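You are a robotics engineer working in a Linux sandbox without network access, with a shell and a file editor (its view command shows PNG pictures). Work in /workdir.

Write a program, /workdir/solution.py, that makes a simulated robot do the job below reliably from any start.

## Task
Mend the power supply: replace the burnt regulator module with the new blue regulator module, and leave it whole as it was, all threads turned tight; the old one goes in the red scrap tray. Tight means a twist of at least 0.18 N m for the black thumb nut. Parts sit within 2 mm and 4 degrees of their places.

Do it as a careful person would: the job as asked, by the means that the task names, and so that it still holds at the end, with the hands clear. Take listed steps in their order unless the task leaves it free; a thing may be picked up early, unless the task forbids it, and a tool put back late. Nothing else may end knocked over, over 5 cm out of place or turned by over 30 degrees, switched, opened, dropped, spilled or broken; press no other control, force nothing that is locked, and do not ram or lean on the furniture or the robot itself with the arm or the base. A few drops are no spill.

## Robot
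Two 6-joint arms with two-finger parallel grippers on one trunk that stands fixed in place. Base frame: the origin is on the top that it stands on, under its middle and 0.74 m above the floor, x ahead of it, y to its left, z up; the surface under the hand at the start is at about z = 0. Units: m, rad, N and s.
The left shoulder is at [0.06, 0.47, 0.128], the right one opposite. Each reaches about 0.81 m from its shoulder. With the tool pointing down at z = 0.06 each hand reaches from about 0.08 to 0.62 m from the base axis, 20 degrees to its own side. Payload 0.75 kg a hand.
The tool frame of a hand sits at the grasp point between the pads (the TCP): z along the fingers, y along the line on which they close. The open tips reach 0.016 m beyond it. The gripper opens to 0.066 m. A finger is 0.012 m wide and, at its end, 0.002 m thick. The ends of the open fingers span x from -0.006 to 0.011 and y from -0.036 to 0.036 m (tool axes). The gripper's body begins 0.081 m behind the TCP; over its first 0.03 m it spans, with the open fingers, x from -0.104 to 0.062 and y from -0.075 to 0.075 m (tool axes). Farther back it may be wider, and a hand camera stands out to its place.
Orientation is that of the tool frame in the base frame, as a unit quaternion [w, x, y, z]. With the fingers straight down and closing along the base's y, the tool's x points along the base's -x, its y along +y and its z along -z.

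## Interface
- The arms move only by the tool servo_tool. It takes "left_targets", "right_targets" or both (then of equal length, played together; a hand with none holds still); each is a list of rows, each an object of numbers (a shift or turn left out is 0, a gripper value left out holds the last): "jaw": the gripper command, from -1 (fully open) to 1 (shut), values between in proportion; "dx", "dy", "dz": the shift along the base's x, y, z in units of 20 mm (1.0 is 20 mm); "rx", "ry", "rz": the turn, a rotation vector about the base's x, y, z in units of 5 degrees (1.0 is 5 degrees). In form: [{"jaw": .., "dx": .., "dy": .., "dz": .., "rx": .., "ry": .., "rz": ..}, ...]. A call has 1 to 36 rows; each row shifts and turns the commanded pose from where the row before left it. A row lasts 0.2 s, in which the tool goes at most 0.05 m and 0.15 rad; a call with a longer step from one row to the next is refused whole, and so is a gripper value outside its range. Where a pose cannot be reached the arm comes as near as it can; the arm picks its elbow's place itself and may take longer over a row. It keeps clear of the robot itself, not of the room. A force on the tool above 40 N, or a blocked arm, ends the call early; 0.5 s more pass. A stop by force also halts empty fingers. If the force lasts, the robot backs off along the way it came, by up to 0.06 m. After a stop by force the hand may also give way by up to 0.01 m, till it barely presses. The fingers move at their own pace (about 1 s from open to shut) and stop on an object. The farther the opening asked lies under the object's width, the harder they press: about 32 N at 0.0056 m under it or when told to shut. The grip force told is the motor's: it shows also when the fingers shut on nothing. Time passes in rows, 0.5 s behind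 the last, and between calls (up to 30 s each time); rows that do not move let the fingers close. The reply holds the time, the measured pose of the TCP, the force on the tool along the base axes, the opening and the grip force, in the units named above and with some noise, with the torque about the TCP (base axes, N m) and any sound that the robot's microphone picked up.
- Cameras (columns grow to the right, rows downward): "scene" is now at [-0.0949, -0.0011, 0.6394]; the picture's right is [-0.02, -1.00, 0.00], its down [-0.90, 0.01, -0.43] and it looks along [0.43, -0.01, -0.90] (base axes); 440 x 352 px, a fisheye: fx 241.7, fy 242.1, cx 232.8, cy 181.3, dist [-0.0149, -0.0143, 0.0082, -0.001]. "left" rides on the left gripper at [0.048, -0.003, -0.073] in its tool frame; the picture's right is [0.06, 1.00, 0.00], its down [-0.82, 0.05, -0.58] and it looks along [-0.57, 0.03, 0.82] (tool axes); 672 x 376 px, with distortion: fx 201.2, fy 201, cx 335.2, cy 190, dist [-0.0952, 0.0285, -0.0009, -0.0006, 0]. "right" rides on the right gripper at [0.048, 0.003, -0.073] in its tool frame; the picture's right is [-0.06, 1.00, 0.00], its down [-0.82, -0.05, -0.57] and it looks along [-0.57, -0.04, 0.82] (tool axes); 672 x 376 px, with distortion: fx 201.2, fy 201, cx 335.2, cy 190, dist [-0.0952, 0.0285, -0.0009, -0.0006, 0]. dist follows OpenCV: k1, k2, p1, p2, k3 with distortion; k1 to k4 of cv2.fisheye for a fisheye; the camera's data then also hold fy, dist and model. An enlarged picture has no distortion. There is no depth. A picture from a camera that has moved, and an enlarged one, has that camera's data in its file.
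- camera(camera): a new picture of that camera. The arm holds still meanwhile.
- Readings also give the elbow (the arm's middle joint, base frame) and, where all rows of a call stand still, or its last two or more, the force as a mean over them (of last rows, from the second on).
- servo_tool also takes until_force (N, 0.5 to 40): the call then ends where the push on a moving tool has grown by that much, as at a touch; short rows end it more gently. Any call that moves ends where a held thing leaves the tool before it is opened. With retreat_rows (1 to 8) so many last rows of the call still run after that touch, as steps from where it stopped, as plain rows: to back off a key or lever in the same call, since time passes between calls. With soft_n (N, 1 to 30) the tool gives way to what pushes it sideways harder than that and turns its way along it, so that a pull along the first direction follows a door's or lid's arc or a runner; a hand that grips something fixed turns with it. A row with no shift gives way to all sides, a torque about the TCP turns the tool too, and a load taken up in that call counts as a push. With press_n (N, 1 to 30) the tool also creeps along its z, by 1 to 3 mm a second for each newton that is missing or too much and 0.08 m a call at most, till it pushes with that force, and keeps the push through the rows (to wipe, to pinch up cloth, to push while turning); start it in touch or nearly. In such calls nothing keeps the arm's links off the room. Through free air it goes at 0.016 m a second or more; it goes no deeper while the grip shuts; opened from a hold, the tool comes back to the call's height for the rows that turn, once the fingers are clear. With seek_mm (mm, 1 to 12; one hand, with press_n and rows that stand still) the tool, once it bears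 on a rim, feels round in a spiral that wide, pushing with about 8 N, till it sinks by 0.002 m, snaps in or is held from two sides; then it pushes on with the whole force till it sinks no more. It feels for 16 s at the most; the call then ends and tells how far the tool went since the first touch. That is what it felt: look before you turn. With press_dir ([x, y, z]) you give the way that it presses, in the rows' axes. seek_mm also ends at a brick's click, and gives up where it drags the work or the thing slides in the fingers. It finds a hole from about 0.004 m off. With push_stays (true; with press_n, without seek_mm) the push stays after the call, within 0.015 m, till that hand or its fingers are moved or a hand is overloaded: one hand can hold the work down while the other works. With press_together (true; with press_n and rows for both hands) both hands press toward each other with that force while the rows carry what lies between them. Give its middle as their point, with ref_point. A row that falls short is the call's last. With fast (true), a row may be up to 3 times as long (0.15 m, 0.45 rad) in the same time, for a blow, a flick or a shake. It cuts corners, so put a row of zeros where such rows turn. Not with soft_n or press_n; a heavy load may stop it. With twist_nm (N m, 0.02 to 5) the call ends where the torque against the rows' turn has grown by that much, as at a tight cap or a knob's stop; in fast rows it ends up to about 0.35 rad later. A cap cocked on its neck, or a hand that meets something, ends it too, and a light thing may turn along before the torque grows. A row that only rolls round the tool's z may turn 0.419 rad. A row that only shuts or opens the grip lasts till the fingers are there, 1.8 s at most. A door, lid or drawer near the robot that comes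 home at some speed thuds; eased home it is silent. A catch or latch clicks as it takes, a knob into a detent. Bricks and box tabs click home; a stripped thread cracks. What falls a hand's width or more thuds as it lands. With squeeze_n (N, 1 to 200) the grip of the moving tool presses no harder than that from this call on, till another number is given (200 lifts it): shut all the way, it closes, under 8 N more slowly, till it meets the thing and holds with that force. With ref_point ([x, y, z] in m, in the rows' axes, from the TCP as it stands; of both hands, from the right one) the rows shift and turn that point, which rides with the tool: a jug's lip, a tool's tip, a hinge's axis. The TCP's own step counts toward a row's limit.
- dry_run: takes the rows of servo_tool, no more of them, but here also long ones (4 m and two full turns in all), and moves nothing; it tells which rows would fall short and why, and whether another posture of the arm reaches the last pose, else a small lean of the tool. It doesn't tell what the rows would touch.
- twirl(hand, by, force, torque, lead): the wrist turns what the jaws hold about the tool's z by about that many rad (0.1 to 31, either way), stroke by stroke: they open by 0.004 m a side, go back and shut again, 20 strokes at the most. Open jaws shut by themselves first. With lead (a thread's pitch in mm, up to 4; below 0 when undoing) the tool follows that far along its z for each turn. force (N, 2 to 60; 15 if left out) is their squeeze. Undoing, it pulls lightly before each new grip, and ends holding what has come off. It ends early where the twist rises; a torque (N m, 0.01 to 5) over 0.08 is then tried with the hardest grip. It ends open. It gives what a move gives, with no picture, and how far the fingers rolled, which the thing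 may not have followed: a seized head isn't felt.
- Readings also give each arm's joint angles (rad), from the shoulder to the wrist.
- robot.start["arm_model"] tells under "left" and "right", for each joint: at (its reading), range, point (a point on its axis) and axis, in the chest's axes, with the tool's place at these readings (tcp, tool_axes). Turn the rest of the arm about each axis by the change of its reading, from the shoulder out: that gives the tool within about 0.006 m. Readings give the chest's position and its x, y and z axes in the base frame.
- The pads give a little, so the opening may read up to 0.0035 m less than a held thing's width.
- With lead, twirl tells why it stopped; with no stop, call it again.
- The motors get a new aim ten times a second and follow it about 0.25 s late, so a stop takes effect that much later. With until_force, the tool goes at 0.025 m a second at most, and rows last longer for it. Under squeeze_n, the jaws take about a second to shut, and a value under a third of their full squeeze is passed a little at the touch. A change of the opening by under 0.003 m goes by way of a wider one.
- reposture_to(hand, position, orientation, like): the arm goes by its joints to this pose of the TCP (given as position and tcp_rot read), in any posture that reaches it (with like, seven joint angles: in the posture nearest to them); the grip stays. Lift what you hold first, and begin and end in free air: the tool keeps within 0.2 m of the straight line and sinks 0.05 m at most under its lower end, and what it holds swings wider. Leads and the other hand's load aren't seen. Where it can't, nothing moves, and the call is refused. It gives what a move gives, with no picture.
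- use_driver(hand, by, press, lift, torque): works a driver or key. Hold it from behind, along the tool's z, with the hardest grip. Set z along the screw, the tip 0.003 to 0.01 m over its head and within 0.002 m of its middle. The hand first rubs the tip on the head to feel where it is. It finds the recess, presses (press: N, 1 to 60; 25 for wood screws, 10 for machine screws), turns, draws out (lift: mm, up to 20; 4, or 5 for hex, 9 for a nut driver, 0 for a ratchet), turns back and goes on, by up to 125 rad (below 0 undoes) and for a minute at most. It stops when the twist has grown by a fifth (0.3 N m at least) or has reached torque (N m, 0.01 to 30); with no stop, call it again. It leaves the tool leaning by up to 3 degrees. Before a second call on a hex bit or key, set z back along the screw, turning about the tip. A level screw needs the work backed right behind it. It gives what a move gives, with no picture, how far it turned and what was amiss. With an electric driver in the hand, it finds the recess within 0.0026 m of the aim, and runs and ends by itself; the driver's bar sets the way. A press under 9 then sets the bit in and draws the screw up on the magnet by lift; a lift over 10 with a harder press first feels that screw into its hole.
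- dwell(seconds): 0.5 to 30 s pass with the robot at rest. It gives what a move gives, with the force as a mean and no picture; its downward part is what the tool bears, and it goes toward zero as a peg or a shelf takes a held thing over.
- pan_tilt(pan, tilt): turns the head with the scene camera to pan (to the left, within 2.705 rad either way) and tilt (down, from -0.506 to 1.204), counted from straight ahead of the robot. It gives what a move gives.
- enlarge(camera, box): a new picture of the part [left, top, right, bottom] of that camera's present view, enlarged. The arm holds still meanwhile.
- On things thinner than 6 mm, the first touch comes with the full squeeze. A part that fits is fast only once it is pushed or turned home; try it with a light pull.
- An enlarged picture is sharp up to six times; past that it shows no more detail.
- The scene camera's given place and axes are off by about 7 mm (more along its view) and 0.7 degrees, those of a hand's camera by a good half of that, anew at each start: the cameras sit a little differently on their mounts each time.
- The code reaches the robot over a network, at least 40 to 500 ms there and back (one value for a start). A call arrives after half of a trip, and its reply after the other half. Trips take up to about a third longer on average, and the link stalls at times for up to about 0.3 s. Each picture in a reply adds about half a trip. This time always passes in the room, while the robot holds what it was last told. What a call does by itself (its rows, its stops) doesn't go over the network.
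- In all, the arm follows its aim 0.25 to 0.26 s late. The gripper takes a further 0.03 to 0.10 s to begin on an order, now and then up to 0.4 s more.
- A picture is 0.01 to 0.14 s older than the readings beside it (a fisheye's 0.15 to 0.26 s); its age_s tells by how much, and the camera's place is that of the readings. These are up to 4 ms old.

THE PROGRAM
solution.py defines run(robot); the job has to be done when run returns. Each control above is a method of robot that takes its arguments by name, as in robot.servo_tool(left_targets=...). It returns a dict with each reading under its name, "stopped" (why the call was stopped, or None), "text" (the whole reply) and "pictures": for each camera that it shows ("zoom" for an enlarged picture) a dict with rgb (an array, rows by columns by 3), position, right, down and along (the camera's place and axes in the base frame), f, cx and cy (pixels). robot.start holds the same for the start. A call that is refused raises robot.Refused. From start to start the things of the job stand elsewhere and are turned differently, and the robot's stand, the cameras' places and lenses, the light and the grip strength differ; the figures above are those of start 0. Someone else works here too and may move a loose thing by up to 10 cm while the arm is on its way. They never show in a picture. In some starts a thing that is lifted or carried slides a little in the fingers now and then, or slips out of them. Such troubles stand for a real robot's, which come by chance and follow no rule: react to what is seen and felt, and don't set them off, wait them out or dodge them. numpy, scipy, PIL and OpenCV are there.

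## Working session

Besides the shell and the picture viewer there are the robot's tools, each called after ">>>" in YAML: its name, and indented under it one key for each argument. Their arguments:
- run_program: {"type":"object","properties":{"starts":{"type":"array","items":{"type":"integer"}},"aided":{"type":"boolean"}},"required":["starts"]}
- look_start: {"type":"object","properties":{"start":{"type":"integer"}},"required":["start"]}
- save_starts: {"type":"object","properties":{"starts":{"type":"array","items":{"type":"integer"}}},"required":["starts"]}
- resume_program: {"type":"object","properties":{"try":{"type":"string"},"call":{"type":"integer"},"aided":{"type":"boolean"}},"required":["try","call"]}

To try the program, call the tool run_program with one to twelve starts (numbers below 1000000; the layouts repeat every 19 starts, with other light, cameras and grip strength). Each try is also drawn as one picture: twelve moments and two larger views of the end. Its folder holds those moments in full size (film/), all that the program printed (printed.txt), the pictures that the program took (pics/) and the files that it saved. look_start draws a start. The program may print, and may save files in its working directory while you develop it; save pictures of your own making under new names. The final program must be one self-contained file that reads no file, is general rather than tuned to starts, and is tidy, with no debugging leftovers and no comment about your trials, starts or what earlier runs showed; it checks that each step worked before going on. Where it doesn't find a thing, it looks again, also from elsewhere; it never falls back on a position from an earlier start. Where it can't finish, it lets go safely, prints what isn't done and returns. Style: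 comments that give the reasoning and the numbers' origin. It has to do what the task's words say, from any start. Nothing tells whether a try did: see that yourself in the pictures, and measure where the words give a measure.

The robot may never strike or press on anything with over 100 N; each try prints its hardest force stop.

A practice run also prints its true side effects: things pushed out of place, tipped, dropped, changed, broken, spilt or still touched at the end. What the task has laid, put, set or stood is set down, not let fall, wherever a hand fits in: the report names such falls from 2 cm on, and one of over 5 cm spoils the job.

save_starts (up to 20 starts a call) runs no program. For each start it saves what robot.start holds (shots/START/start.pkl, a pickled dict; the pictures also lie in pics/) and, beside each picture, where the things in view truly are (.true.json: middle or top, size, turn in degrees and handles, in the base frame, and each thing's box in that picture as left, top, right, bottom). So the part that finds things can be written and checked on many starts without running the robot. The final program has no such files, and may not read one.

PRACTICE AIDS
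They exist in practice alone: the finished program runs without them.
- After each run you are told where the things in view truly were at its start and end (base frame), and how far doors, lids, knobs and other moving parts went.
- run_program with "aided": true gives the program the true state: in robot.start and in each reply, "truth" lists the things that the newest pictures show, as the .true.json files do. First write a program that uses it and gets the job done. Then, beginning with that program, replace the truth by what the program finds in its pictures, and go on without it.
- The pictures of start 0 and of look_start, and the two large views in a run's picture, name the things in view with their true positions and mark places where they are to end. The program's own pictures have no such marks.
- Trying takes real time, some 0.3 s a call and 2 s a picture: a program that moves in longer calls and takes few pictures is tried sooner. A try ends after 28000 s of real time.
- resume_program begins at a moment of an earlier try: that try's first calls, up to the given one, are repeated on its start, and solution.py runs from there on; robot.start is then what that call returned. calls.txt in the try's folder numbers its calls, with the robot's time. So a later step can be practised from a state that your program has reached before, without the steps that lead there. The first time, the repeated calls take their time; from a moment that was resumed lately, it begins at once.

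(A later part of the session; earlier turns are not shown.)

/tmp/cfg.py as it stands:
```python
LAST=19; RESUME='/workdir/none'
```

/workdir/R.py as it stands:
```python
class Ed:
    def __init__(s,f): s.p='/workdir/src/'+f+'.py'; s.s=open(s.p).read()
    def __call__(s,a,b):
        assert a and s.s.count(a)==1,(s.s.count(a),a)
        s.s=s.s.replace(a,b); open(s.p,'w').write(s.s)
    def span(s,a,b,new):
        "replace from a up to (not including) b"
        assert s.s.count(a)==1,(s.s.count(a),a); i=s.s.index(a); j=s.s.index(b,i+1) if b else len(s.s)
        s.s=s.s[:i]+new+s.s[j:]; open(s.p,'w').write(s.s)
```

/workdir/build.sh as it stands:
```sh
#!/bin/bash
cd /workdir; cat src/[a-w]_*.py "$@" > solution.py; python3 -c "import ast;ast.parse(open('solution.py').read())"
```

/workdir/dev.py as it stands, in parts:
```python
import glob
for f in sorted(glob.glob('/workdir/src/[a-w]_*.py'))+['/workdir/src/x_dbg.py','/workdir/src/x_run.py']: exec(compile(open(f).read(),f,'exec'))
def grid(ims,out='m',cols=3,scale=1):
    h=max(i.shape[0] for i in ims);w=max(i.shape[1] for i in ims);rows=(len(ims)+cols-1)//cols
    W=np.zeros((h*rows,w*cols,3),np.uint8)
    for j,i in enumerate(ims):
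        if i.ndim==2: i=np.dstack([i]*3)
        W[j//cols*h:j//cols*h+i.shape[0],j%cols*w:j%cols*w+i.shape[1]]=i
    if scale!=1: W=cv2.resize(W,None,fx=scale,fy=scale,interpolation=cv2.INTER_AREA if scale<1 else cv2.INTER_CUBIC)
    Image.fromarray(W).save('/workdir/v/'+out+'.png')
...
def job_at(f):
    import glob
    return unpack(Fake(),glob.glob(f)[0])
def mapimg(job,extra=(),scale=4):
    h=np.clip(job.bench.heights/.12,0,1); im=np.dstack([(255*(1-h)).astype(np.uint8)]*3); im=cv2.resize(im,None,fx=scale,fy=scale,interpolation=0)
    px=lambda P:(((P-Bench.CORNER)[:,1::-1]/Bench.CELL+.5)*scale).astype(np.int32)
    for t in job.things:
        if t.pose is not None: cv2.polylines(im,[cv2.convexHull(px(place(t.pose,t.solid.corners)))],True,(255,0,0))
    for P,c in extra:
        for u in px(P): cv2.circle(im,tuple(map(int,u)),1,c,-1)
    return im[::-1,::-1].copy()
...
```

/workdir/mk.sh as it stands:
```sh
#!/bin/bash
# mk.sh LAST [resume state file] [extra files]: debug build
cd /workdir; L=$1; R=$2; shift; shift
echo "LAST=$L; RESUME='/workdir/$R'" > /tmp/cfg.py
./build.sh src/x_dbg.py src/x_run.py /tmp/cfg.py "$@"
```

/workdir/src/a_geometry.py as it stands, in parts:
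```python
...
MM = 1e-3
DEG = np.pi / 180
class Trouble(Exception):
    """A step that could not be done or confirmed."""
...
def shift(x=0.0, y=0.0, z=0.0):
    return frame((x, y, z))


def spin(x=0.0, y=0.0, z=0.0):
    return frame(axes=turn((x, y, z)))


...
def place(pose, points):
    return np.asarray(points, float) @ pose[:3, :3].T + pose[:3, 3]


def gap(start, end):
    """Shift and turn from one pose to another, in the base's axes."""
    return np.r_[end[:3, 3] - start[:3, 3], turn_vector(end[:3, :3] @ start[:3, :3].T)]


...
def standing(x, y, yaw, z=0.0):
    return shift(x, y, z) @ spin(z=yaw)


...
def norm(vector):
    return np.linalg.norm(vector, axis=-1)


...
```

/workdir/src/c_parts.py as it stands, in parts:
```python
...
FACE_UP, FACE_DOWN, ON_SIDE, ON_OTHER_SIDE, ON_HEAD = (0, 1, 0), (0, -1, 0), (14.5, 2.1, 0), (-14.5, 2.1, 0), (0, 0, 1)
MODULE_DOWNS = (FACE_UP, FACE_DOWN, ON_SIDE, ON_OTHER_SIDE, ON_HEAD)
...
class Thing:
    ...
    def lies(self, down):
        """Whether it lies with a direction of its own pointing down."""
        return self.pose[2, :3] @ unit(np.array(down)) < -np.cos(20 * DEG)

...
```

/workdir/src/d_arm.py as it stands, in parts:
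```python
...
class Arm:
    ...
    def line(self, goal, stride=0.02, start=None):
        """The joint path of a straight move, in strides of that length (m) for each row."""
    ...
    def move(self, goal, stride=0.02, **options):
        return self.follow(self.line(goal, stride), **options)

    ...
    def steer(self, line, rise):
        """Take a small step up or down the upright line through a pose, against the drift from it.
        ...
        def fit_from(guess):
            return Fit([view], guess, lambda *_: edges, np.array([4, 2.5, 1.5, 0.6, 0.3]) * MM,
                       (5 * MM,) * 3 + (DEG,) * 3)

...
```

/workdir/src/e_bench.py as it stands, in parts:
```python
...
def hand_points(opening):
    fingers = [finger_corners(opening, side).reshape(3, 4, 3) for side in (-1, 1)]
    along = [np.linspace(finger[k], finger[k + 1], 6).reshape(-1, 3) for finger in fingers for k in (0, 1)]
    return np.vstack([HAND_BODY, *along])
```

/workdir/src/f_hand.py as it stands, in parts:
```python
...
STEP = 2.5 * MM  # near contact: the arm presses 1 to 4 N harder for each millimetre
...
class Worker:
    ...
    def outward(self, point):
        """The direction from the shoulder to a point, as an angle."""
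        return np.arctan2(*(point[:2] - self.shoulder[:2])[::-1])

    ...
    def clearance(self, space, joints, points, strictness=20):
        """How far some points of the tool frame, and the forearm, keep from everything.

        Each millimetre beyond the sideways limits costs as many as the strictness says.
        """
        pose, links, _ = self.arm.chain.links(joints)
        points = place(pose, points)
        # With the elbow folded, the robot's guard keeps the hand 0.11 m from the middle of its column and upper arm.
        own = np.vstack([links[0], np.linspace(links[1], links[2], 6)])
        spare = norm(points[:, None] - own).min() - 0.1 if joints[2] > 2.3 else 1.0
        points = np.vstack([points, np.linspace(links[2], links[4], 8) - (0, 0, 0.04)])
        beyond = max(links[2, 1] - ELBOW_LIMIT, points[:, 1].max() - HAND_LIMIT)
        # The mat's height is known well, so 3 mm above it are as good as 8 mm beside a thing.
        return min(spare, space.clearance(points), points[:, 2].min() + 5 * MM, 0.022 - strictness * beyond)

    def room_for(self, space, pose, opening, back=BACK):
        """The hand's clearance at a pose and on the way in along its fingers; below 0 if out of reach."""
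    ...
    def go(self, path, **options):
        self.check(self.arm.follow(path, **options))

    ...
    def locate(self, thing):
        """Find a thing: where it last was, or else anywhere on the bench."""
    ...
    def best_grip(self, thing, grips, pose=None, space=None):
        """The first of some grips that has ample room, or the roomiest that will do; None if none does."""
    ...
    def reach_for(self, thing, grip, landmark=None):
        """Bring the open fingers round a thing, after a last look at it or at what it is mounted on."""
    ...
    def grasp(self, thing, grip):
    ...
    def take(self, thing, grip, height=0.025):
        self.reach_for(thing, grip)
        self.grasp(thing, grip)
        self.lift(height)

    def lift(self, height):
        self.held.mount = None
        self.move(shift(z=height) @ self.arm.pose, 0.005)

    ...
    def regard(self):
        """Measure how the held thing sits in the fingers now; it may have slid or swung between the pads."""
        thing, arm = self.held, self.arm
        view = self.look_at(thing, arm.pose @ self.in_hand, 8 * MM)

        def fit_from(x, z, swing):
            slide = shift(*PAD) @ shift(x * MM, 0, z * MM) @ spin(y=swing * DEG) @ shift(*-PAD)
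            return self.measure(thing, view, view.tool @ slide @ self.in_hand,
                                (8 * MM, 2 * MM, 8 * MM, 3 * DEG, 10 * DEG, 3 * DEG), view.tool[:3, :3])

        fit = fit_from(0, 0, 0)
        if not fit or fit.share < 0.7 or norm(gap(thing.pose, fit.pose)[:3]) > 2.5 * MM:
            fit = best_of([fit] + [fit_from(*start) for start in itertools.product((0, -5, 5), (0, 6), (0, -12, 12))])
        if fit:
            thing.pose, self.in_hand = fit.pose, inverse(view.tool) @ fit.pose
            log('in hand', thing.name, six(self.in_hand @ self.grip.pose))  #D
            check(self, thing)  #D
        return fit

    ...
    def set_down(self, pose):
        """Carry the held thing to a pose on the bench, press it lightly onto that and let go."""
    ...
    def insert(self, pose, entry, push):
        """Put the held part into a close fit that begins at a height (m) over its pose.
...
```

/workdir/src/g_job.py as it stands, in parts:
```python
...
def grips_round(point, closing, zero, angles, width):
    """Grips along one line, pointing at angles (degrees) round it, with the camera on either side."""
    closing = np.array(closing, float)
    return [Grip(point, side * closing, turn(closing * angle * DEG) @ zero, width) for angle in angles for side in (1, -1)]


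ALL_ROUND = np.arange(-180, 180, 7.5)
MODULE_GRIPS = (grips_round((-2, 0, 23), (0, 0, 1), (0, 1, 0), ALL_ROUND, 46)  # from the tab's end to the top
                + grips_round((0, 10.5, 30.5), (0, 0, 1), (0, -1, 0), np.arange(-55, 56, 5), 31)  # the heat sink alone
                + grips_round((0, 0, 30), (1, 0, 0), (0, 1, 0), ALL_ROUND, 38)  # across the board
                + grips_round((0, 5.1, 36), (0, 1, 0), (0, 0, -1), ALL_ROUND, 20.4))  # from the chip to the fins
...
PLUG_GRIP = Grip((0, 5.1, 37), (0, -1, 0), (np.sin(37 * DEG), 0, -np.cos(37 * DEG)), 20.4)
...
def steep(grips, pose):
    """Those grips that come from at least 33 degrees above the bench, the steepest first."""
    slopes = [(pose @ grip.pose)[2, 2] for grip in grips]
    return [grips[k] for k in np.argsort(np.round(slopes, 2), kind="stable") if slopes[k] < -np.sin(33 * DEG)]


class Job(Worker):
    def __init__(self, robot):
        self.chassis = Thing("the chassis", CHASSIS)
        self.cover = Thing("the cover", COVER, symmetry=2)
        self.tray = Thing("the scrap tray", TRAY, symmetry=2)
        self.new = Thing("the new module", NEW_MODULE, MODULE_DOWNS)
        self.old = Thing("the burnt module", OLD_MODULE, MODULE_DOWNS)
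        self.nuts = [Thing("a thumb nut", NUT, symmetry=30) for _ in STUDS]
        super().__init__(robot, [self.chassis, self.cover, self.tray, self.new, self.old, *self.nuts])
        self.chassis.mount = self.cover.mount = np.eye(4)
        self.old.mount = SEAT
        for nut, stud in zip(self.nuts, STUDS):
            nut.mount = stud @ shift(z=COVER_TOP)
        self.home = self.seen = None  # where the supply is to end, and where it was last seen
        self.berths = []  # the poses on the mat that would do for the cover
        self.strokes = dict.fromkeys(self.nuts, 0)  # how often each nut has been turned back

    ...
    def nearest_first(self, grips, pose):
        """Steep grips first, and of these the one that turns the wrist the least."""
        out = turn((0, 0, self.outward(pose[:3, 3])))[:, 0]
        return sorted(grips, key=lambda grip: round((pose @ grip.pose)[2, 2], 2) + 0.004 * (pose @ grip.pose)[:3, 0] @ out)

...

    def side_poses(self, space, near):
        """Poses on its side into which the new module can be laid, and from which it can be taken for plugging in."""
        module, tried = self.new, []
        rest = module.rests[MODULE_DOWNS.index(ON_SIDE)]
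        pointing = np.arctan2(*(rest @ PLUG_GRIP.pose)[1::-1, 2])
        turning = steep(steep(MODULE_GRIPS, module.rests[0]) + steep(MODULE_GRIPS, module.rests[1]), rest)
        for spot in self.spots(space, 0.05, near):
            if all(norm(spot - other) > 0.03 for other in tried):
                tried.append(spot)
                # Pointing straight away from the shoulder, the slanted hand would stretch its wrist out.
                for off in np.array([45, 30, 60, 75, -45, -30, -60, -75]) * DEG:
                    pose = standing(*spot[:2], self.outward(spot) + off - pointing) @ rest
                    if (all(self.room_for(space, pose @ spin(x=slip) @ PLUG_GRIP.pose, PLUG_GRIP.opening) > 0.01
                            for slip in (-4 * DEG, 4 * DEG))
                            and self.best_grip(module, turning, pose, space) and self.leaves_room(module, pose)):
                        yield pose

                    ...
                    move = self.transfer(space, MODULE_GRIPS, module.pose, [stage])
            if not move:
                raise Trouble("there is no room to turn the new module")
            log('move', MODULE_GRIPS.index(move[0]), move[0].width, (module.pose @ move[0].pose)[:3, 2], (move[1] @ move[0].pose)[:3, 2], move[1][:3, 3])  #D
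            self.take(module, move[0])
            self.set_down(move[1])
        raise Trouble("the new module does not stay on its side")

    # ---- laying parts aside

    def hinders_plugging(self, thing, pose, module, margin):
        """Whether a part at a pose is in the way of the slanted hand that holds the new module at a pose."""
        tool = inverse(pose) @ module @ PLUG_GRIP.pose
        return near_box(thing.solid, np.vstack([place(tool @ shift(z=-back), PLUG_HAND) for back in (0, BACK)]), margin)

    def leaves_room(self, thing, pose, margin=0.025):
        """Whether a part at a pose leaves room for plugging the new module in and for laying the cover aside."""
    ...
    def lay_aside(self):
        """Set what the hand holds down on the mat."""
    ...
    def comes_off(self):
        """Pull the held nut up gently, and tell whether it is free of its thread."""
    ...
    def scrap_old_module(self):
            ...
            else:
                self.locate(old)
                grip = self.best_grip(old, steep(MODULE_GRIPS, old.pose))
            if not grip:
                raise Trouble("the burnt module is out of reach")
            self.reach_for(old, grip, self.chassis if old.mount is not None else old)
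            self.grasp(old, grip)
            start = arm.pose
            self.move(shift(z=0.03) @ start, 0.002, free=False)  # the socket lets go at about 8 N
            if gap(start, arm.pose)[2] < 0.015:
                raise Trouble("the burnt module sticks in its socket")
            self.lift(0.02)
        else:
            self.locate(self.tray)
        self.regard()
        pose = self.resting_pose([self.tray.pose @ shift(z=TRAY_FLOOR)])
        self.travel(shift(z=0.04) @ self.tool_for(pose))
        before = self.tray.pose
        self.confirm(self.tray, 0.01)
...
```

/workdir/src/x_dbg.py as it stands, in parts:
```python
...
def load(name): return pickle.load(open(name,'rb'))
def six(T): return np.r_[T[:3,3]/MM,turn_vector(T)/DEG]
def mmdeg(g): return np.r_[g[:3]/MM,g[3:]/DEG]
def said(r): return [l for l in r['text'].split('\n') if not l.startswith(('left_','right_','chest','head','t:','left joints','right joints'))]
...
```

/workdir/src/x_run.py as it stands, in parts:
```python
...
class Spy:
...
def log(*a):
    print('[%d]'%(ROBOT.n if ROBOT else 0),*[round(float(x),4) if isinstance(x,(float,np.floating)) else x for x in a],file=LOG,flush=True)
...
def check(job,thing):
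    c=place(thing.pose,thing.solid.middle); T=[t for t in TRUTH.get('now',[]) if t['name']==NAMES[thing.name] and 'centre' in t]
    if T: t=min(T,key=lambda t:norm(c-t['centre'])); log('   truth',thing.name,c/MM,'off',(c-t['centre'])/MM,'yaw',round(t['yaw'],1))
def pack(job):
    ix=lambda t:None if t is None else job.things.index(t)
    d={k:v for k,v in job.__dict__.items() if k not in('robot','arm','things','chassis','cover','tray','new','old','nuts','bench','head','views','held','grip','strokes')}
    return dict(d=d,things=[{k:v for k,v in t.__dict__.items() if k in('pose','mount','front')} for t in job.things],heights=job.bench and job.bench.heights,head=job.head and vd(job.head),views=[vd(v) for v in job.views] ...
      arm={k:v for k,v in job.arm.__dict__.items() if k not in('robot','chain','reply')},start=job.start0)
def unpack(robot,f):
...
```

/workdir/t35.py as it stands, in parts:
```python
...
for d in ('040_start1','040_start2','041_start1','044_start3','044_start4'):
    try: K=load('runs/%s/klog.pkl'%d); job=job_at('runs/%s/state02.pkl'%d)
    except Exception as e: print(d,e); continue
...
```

```bash
cd /workdir && grep -a "heard" runs/050_start5/log.txt | cut -c1-80; cat > /tmp/e.py <<'E'
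import sys; sys.path.insert(0,'/workdir')
from R import Ed
r=Ed('g_job')
r.span('''    def side_poses(self, space, near):''','''    # ---- laying parts aside''','''    def side_poses(self, space):
        """Poses on its side from which the new module can be taken for plugging in, the best first."""
        module, tried = self.new, []
        rest = module.rests[MODULE_DOWNS.index(ON_SIDE)]
        pointing = np.arctan2(*(rest @ PLUG_GRIP.pose)[1::-1, 2])
        for spot in self.spots(space, 0.05, module.pose[:3, 3]):
            if all(norm(spot - other) > 0.03 for other in tried):
                tried.append(spot)
                # Pointing straight away from the shoulder, the slanted hand would stretch its wrist out.
                for off in np.array([45, 30, 60, 75, -45, -30, -60, -75, -90]) * DEG:
                    pose = standing(*spot[:2], self.outward(spot) + off - pointing) @ rest
                    if all(self.room_for(space, pose @ spin(x=slip) @ PLUG_GRIP.pose, PLUG_GRIP.opening) > 0.01
                           for slip in (-4 * DEG, 4 * DEG)) and self.leaves_room(module, pose):
                        yield pose

    def roomy(self, space, grips, pose, need=0.011):
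        """Those grips that have room on a part at a pose."""
        return (grip for grip in steep(grips, pose) if self.room_for(space, pose @ grip.pose, grip.opening) > need)

    def next_move(self, space):
        """The grip and the end of the first of the fewest moves that make the new module ready for plugging in."""
        module, ends = self.new, list(self.side_poses(space))
        grips = [grip for grip in MODULE_GRIPS if grip not in self.failed_grips]
        spots = self.spots(space, 0.06, module.pose[:3, 3])[:48:6]
        stages = [standing(*spot[:2], self.outward(spot) + yaw) @ rest
                  for spot, rest, yaw in itertools.product(spots, module.rests[:3], np.arange(8) * np.pi / 4)]
        for _ in range(3):
            for need in (0.011, 0.007):
                now = list(self.roomy(space, grips, module.pose, need))
                for end in ends:
                    both = list(self.roomy(space, now, end, need))
                    if both:
                        return min(both, key=lambda grip: max((module.pose @ grip.pose)[2, 2], (end @ grip.pose)[2, 2])), end
            onward = []
            for end in ends:
                onward += list(self.roomy(space, [grip for grip in grips if grip not in onward], end))
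            ends = [stage for stage in stages if any(self.roomy(space, onward, stage))]
        self.berths, self.failed_grips = [], []  # the next try is to be less choosy
        raise Trouble("there is no room to turn the new module")

    def turn_new_module(self):
        """Lay the new module on its side; where it lies cramped, it is first moved into the open."""
        module = self.new
        if self.held:
            self.lay_aside()
        for _ in range(6):
            self.locate(module)
            space = self.space(module)
            if module.lies(ON_SIDE) and self.best_grip(module, [PLUG_GRIP], space=space):
                return
            grip, end = self.next_move(space)
            log('move', MODULE_GRIPS.index(grip), grip.width, (module.pose @ grip.pose)[:3, 2], (end @ grip.pose)[:3, 2], end[:3, 3])  #D
            self.failed_grips.append(grip)
            self.take(module, grip)
            self.failed_grips = []
            self.set_down(end)
        raise Trouble("the new module does not stay on its side")

''')
r('''        self.strokes = dict''','''        self.failed_grips = []  # tried in vain on the new module, as it lies now
        self.strokes = dict''')
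r('''            self.move(shift(z=0.03) @ start, 0.002, free=False)  # the socket lets go at about 8 N
            if gap(start, arm.pose)[2] < 0.015:
''','''            # The socket holds with about the 10 N at which the chassis tips. In a tug, its inertia keeps it down.
            taut = arm.line(shift(z=0.01) @ start, 0.002)
            self.go(taut + arm.line(shift(z=0.038) @ start, 0.04, taut[-1]), free=False)
            log('tug', mmdeg(gap(start, arm.pose)), arm.force, arm.load)  #D
            if arm.load < -5:
''')
r=Ed('f_hand')
r('''the robot's guard keeps the hand 0.11 m from the middle of its column and upper arm.''','''the robot's guard keeps the hand 0.115 m from the middle of its column and upper arm.''')
r('''own).min() - 0.1 if''','''own).min() - 0.115 if''')
r.span('''        fit = fit_from(0, 0, 0)
''','''        if fit:
            thing.pose, self.in_hand''','''        fit = fit_from(0, 0, 0)
        if not fit or fit.share < 0.7 or norm(gap(thing.pose, fit.pose)[:3]) > 2.5 * MM:
            # Fins and knurls repeat, so a pose farther off must match clearly more edges to be believed.
            for other in filter(None, itertools.starmap(fit_from, itertools.product((0, -5, 5), (0, 6), (0, -12, 12)))):
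                if not fit or other.matched * other.share > 1.15 * fit.matched * fit.share:
                    fit = other
''')
r=Ed('x_run')
r("'grip','strokes')","'grip','strokes','failed_grips')")
E
python3 /tmp/e.py; cat > /tmp/t.py <<'E'
import sys; sys.path.insert(0,'/workdir')
from dev import *
for run in ['049_start%d'%s for s in (0,3,4)]+['050_start%d'%s for s in range(5,13)]:
    job=job_at('runs/%s/state02.pkl'%run); m=job.new; out=[]
    for k in range(5):
        t=time.time(); space=job.space(m)
        if m.lies(ON_SIDE) and job.best_grip(m,[PLUG_GRIP],space=space): break
        try: g,e=job.next_move(space)
        except Trouble as x: out.append('FAIL'); continue
        m.pose=e; out.append((MODULE_GRIPS.index(g),[m.lies(d) for d in MODULE_DOWNS].index(True),(e[:2,3]/MM).round(),round(time.time()-t,1)))
    print(run,out)
job=job_at('runs/050_start10/state02.pkl'); m=job.new; m.pose=load('runs/050_start10/v0271.pkl')['pose']; t=time.time(); g,e=job.next_move(job.space(m)); print(MODULE_GRIPS.index(g),six(e),time.time()-t)
E
python3 /tmp/t.py | sed 's/array//g'
```

```text
[475] !! servo_tool ['heard: pop'] None
[563] !! servo_tool ['heard: snap'] None
049_start0 [(41, 2, ([182., 172.]), 1.2)]
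049_start3 [(191, 0, ([107.,  81.]), 2.6), (36, 2, ([ 62., 205.]), 1.0)]
049_start4 [(38, 2, ([183., 178.]), 1.2)]
050_start5 [(48, 0, ([430., 319.]), 3.4), (38, 2, ([470., 381.]), 1.7)]
050_start6 [(190, 0, ([107., 101.]), 2.9), (36, 2, ([ 62., 145.]), 1.4)]
050_start7 [(39, 2, ([ 41., 206.]), 1.3)]
050_start8 [(48, 0, ([128.,  81.]), 4.4), (36, 2, ([161.,  89.]), 1.9)]
050_start9 [(199, 0, ([457., 464.]), 3.2), (36, 2, ([161., 150.]), 1.3)]
050_start10 ['FAIL', 'FAIL', 'FAIL', 'FAIL', 'FAIL']
050_start11 [(48, 0, ([212.,  98.]), 6.2), (39, 2, ([223., 113.]), 3.7)]
050_start12 [(189, 0, ([128., 101.]), 4.1), (38, 2, ([137.,  83.]), 2.1)]
118 [323.   219.54   5.1   68.74 -70.13 -70.13] 5.042778968811035
```

```bash
cd /workdir && cat > /tmp/t.py <<'E'
import sys; sys.path.insert(0,'/workdir')
from dev import *
job=job_at('runs/050_start10/state02.pkl'); m=job.new; space=job.space(m)
print([(MODULE_GRIPS.index(g),round(job.room_for(space,m.pose@g.pose,g.opening)/MM,1)) for g in steep(MODULE_GRIPS,m.pose) if job.room_for(space,m.pose@g.pose,g.opening)>0])
print(six(m.pose),six(job.tray.pose))
g=MODULE_GRIPS[110]
grid([mapimg(job,[(place(m.pose@g.pose,hand_points(g.opening)[-96:]),(0,0,255))],10)[500:1000,400:1300]],cols=1)
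E
python3 /tmp/t.py | sed 's/np.float..//g'
```

```text
[(117, (4.0)), (118, (4.0)), (120, (4.0)), (121, (4.0)), (142, (3.1)), (143, (3.1)), (123, (4.0)), (144, (2.4)), (145, (2.4)), (237, (2.4)), (115, (4.0)), (112, (4.0)), (113, (4.0)), (146, (1.9)), (147, (1.9)), (235, (1.9)), (110, (5.6)), (127, (4.0)), (148, (1.5)), (149, (1.5)), (108, (5.6)), (128, (4.0)), (106, (6.9)), (130, (4.0)), (131, (4.0)), (150, (1.2)), (151, (1.2)), (132, (4.0)), (133, (5.7)), (153, (1.2)), (134, (4.0)), (135, (5.6)), (137, (5.6)), (155, (1.2))]
[405.77 253.79   5.1   90.    -0.41  -0.55] [413.94 103.44  -0.    -0.01  -0.03 101.19]
```

View /workdir/v/m.png

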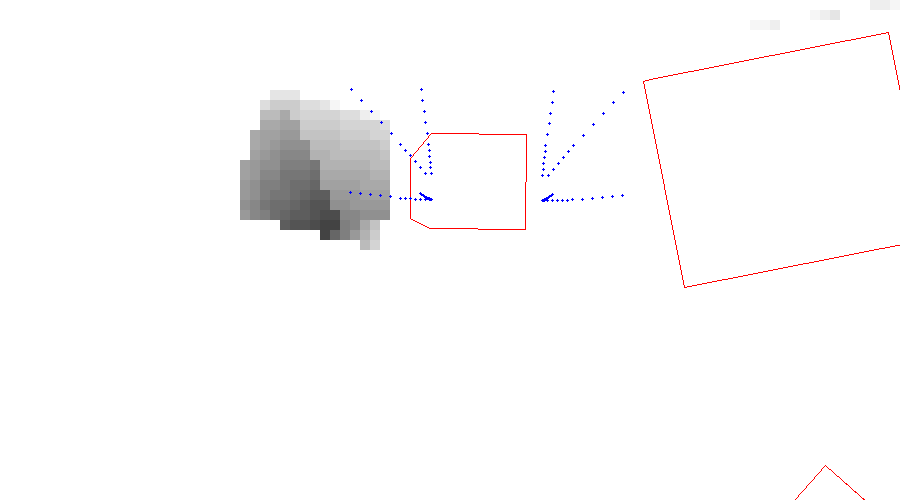

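```bash
cd /workdir && cat > /tmp/e.py <<'E'
import sys; sys.path.insert(0,'/workdir')
from R import Ed
r=Ed('g_job')
r('''                + grips_round((0, 0, 30), (1, 0, 0), (0, 1, 0), ALL_ROUND, 38)  # across the board
''','''                + grips_round((0, 0, 30), (1, 0, 0), (0, 1, 0), ALL_ROUND, 38)  # across the board
                + grips_round((0, 10.5, 30.5), (1, 0, 0), (0, -1, 0), np.arange(-45, 46, 15), 34)  # across the fins
''')
r('''        for _ in range(3):
            for need in (0.011, 0.007):
                now = list(self.roomy(space, grips, module.pose, need))
                for end in ends:
''','''        choices = list(filter(None, (list(self.roomy(space, grips, module.pose, need)) for need in (0.011, 0.007, 0.005))))
        for _ in range(3):
            for now, need in zip(choices, (0.011, 0.007)):
                for end in ends:
''')
E
python3 /tmp/e.py; cat > /tmp/t.py <<'E'
import sys; sys.path.insert(0,'/workdir')
from dev import *
for run in ['050_start%d'%s for s in (10,)]:
    job=job_at('runs/%s/state02.pkl'%run); m=job.new; out=[]
    for k in range(5):
        t=time.time(); space=job.space(m)
        if m.lies(ON_SIDE) and job.best_grip(m,[PLUG_GRIP],space=space): break
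        try: g,e=job.next_move(space)
        except Trouble as x: out.append('FAIL'); continue
        m.pose=e; out.append((MODULE_GRIPS.index(g),[m.lies(d) for d in MODULE_DOWNS].index(True),(e[:2,3]/MM).round(),round(time.time()-t,1)))
    print(run,out)
E
python3 /tmp/t.py | sed 's/array//g'; ./mk.sh 7 runs/050_start9/state06.pkl; grep -a "===== 6" runs/050_start{9,5}/log.txt
```

```text
050_start10 [(245, 1, ([323., 220.]), 2.8), (136, 2, ([342., 307.]), 1.8)]
runs/050_start9/log.txt:[381] ===== 6 put the burnt module in the scrap tray 600.2 cpu 35.8011
runs/050_start5/log.txt:[455] ===== 6 put the burnt module in the scrap tray 785.7 cpu 57.2226
```

>>> resume_program:
  try: "050_start9"
  call: 381
  aided: true

```text
start 9: the program ran to its end; ended at 703 s after 69 calls; force stops 0; side effects: none; picture: runs/051_start9/film.png
truly, at the start (base frame, m): power supply chassis middle [0.273, 0.078, 0.042], turned -121.0 degrees; power supply cover middle [0.273, 0.078, 0.053], turned -121.0 degrees; blue regulator module middle [0.288, 0.362, 0.01], turned 128.0 degrees; black thumb nut middle [0.303, 0.128, 0.079], turned -121.0 degrees; black thumb nut middle [0.244, 0.028, 0.079], turned -121.0 degrees; red scrap tray top [0.398, 0.317, 0.004], turned 78.0 degrees; holding bar middle [0.34, -0.423, 0.018], turned -90.0 degrees; pink bar rest middle [0.34, -0.423, 0.007], turned -90.0 degrees; computer leaflet middle [0.614, -0.298, 0.133], turned -90.0 degrees; red scrap tray middle [0.398, 0.317, 0.014], turned -102.0 degrees; pink module holder middle [0.285, 0.265, 0.011], turned -90.0 degrees; green blade fuse middle [0.452, -0.172, 0.024], turned -90.0 degrees; program card middle [0.394, -0.127, 0.044], turned -90.0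 degrees; sound card middle [0.362, -0.127, 0.044], turned -90.0 degrees; processor card middle [0.33, -0.127, 0.044], turned -90.0 degrees; spacer sleeve middle [0.452, -0.124, 0.046], turned 90.0 degrees
truly, at the end (base frame, m): power supply chassis middle [0.266, 0.089, 0.042], turned -120.0 degrees; power supply cover middle [0.464, 0.142, 0.044], turned -87.0 degrees; blue regulator module middle [0.143, 0.159, 0.018], turned 54.0 degrees; black thumb nut middle [0.362, 0.202, 0.007], turned -109.0 degrees; black thumb nut middle [0.103, 0.079, 0.007], turned -60.0 degrees; burnt regulator module middle [0.393, 0.324, 0.022], turned 33.0 degrees; red scrap tray top [0.4, 0.316, 0.004], turned 78.0 degrees; red scrap tray middle [0.4, 0.316, 0.014], turned -102.0 degrees; pink module holder middle [0.285, 0.265, 0.011], turned -90.0 degrees; holding bar middle [0.34, -0.423, 0.018], turned -90.0 degrees; pink bar rest middle [0.34, -0.423, 0.007], turned -90.0 degrees; power supply leaflet middle [0.649, 0.195, 0.133], turned -91.0 degrees; video card middle [0.266, -0.127, 0.044], turned -90.0 degrees; serial card middle [0.298, -0.127, 0.044], turned -90.0 degrees; memory card middle [0.234, -0.127, 0.044], turned -90.0 degrees; processor card middle [0.33, -0.127, 0.044], turned -90.0 degrees
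trouble: the burnt module sticks in its socket
```

```bash
cd /workdir && ./L 051_start9 | grep -a "tug\|!!\|TROUBLE\|grasp\| at \|in hand" | cut -c1-150
```

```text
[398] at [-0.08 0.13 -0.08 0.21 0.04 0.01]
[400] grasp the burnt module 0.019 31.9
[401] tug [-1.29 4.99 13.27 2.35 0.76 -0.45] [ 1.4 -0.6 -15.3] -12.0182
[401] TROUBLE the burnt module sticks in its socket 2 ['line 1906, in scrap_old_module']
[420] at [ 1.12 -0.17 0.86 -0.16 0.07 0.28]
[422] grasp the burnt module 0.0195 31.8
[423] !! servo_tool ['heard: pop'] 
[423] tug [ 0.57 0.21 33.81 0.54 0.21 0.17] [ 0.3 0.6 -4.6] -1.3092
[426] in hand the burnt module [-3.28 -0.83 -0.08 0.78 1.94 -0.04]
[433] in hand the burnt module [-7.2 0.71 2.36 1.1 10.87 0.94]
```

```bash
cd /workdir && cat > src/x_e50.py <<'E'
def run(robot):
    global ROBOT,LOG
    LOG=open('log.txt','w'); ROBOT=robot=Spy(robot); job=unpack(robot,RESUME); arm=job.arm; old=job.old
    job.locate(job.chassis)
    grips=grips_round((GX, 5.1, 35), (0, 1, 0), (0, 0, -1), (0, -15), 20.4)
    grip = job.best_grip(old, job.nearest_first(grips, old.pose), space=job.space(old, job.chassis))
    job.reach_for(old, grip, job.chassis); job.grasp(old, grip); start=arm.pose; C=job.chassis.pose[:3,:3]
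    for k in range(22):
        arm.steer(start,STEP); g=gap(start,arm.pose); s=said(arm.reply)
        robot.camera(camera='scene'); T=[t for t in TRUTH['now'] if 'centre' in t and t['name'] in('power supply chassis','burnt regulator module')]
        log('P',g[:3]@C/MM,g[3:]@C/DEG,arm.force@C,arm.torque@C,[(t['centre'],t['yaw']) for t in T])
        if g[2]>.016: break
E
echo "GX=0" > /tmp/p.py; ./mk.sh 7 runs/050_start9/state06.pkl src/x_e50.py /tmp/p.py
```

```text
(no output)
```

>>> resume_program:
  try: "050_start9"
  call: 381
  aided: true

```text
start 9: the program ran to its end; ended at 631 s after 38 calls; force stops 0; side effects: psu burnt is still touched; picture: runs/052_start9/film.png
truly, at the start (base frame, m): power supply chassis middle [0.273, 0.078, 0.042], turned -121.0 degrees; power supply cover middle [0.273, 0.078, 0.053], turned -121.0 degrees; blue regulator module middle [0.288, 0.362, 0.01], turned 128.0 degrees; black thumb nut middle [0.303, 0.128, 0.079], turned -121.0 degrees; black thumb nut middle [0.244, 0.028, 0.079], turned -121.0 degrees; red scrap tray top [0.398, 0.317, 0.004], turned 78.0 degrees; holding bar middle [0.34, -0.423, 0.018], turned -90.0 degrees; pink bar rest middle [0.34, -0.423, 0.007], turned -90.0 degrees; computer leaflet middle [0.614, -0.298, 0.133], turned -90.0 degrees; red scrap tray middle [0.398, 0.317, 0.014], turned -102.0 degrees; pink module holder middle [0.285, 0.265, 0.011], turned -90.0 degrees; green blade fuse middle [0.452, -0.172, 0.024], turned -90.0 degrees; program card middle [0.394, -0.127, 0.044], turned -90.0 degrees; sound card middle [0.362, -0.127, 0.044], turned -90.0 degrees; processor card middle [0.33, -0.127, 0.044], turned -90.0 degrees; spacer sleeve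 middle [0.452, -0.124, 0.046], turned 90.0 degrees
truly, at the end (base frame, m): power supply chassis middle [0.269, 0.084, 0.042], turned -117.0 degrees; power supply cover middle [0.464, 0.142, 0.044], turned -87.0 degrees; blue regulator module middle [0.143, 0.159, 0.018], turned 54.0 degrees; black thumb nut middle [0.362, 0.202, 0.007], turned -109.0 degrees; black thumb nut middle [0.103, 0.079, 0.007], turned -60.0 degrees; burnt regulator module middle [0.263, 0.056, 0.058], turned -117.0 degrees; red scrap tray top [0.398, 0.317, 0.004], turned 78.0 degrees; video card middle [0.266, -0.127, 0.044], turned -90.0 degrees; memory card middle [0.234, -0.127, 0.044], turned -90.0 degrees; serial card middle [0.298, -0.127, 0.044], turned -90.0 degrees; processor card middle [0.33, -0.127, 0.044], turned -90.0 degrees; pink card holder middle [0.315, -0.127, 0.018], turned -90.0 degrees; sound card middle [0.362, -0.127, 0.044], turned -90.0 degrees; pink module holder middle [0.285, 0.265, 0.011], turned -90.0 degrees; program card middle [0.394, -0.127, 0.044], turned -90.0 degrees; spacer sleeve middle [0.452, -0.078, 0.046], turned 90.0 degrees
```

```bash
cd /workdir && ./L 052_start9 | grep -a " P \|!!" | cut -c1-190
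```

```text
[397] P [ 0. 0. -0.] [ 0.04 -0.16 -0.1 ] [ 0.14 -0.85 -4.5 ] [ 0.26 -0.16 -0.03] [([0.269, 0.084, 0.042], -117.0), ([0.262, 0.057, 0.041], -117.0)]
[399] P [-0.21 -0.45 0.21] [-0.16 -0.04 -0. ] [ 0.15 -0.4 -6.7 ] [ 0.36 -0.22 -0.04] [([0.269, 0.084, 0.042], -117.0), ([0.261, 0.057, 0.041], -117.0)]
[401] P [-1.39 -2.76 0.62] [-0.78 0.48 -0.11] [ -3.3 -5.22 -10.33] [ 0.31 -0.28 -0.06] [([0.268, 0.086, 0.042], -119.0), ([0.26, 0.06, 0.042], -117.0)]
[403] P [-1.4 -2.53 0.92] [-0.78 0.48 -0.27] [-1.51 -2.16 -8.61] [-0.11 0.04 -0.06] [([0.268, 0.086, 0.042], -119.0), ([0.26, 0.06, 0.042], -117.0)]
[405] P [-1.1 -1.81 1.01] [-0.43 0.4 -0.01] [-0.52 -2.1 -9.31] [-0.11 0.04 -0.02] [([0.268, 0.085, 0.042], -118.0), ([0.261, 0.059, 0.042], -117.0)]
[407] P [-0.97 -1.63 1.41] [-0.43 0.4 -0.01] [ -3.96 -5.67 -11.24] [ 0.17 -0.16 -0.02] [([0.269, 0.085, 0.042], -118.0), ([0.261, 0.059, 0.042], -117.0)]
[409] P [-0.37 -0.66 5.22] [-0.59 0.36 0.14] [-4.34 -9.57 -8.04] [-0.02 -0.05 -0.03] [([0.269, 0.084, 0.042], -118.0), ([0.261, 0.057, 0.046], -117.0)]
[411] P [-0.25 -0.48 5.42] [-0.43 0.4 0.14] [ 1.17 -1.1 -4.09] [-0.39 0.28 0.03] [([0.269, 0.084, 0.042], -117.0), ([0.261, 0.057, 0.046], -117.0)]
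[413] P [-0.21 -0.34 5.72] [-0.43 0.4 0.14] [-0.93 -4.44 -6.11] [-0.02 0.04 -0.02] [([0.269, 0.084, 0.042], -117.0), ([0.261, 0.057, 0.047], -117.0)]
[414] !! servo_tool ['heard: pop'] 
[415] P [ 1. 2.21 11.79] [ 0.52 -0.47 -0.18] [ 2.45 2.71 -2.48] [-0.2 0.06 0.04] [([0.269, 0.084, 0.042], -117.0), ([0.263, 0.055, 0.053], -117.0)]
[417] P [ 0.44 2.15 14.67] [ 0.68 -0.43 -0.28] [-0.55 0.26 -4.1 ] [ 0.15 -0.18 0. ] [([0.269, 0.084, 0.042], -117.0), ([0.264, 0.055, 0.056], -117.0)]
[419] P [ 0.08 0.84 17.29] [ 0.19 -0.13 0.12] [-0.01 0.09 -4.4 ] [ 0.22 -0.08 -0.05] [([0.269, 0.084, 0.042], -117.0), ([0.263, 0.056, 0.058], -117.0)]
```

```bash
cd /workdir && cat > /tmp/e.py <<'E'
import sys; sys.path.insert(0,'/workdir')
from R import Ed
r=Ed('g_job')
r.span('''    def comes_off(self):''','''    def undo_nut''','''    def comes_off(self, force):
        """Pull the held part straight up with no more than a force (N), and tell whether it comes free."""
        arm, start = self.arm, self.arm.pose
        for _ in range(24):
            self.check(arm.steer(start, STEP))
            rise = gap(start, arm.pose)[2]
            log('pull', mmdeg(gap(start, arm.pose)), arm.force, arm.load)  #D
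            if rise > 0.012 and arm.load > -4.5:
                return True
            if rise > 0.016 or arm.load < -force:  # the supply is coming along
                break
        self.move(start, 0.003, free=False)
        return False

''')
r('''and self.comes_off():''','''and self.comes_off(6.5):''')
r('''                # A nut that is free must not be turned on or let go: it would topple off the stud.
''','''                # A nut that is free must not be turned on or let go: it would topple off the stud.
                # One that is not would lift the supply's end at about 8 N.
''')
r.span('''            start = arm.pose
            # The socket holds with''','''            self.lift(0.02)
        else:''','''            if old.mount is not None and not self.comes_off(14):  # the socket holds with about 8 N
                raise Trouble("the burnt module sticks in its socket")
''')
r('''            self.lift(0.02)
        else:''','''            self.lift(0.035)
        else:''')
r('''        old, arm = self.old, self.arm
        if not self.held:''','''        old = self.old
        if not self.held:''')
E
python3 /tmp/e.py; ./mk.sh 19 none
```

```text
(no output)
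```

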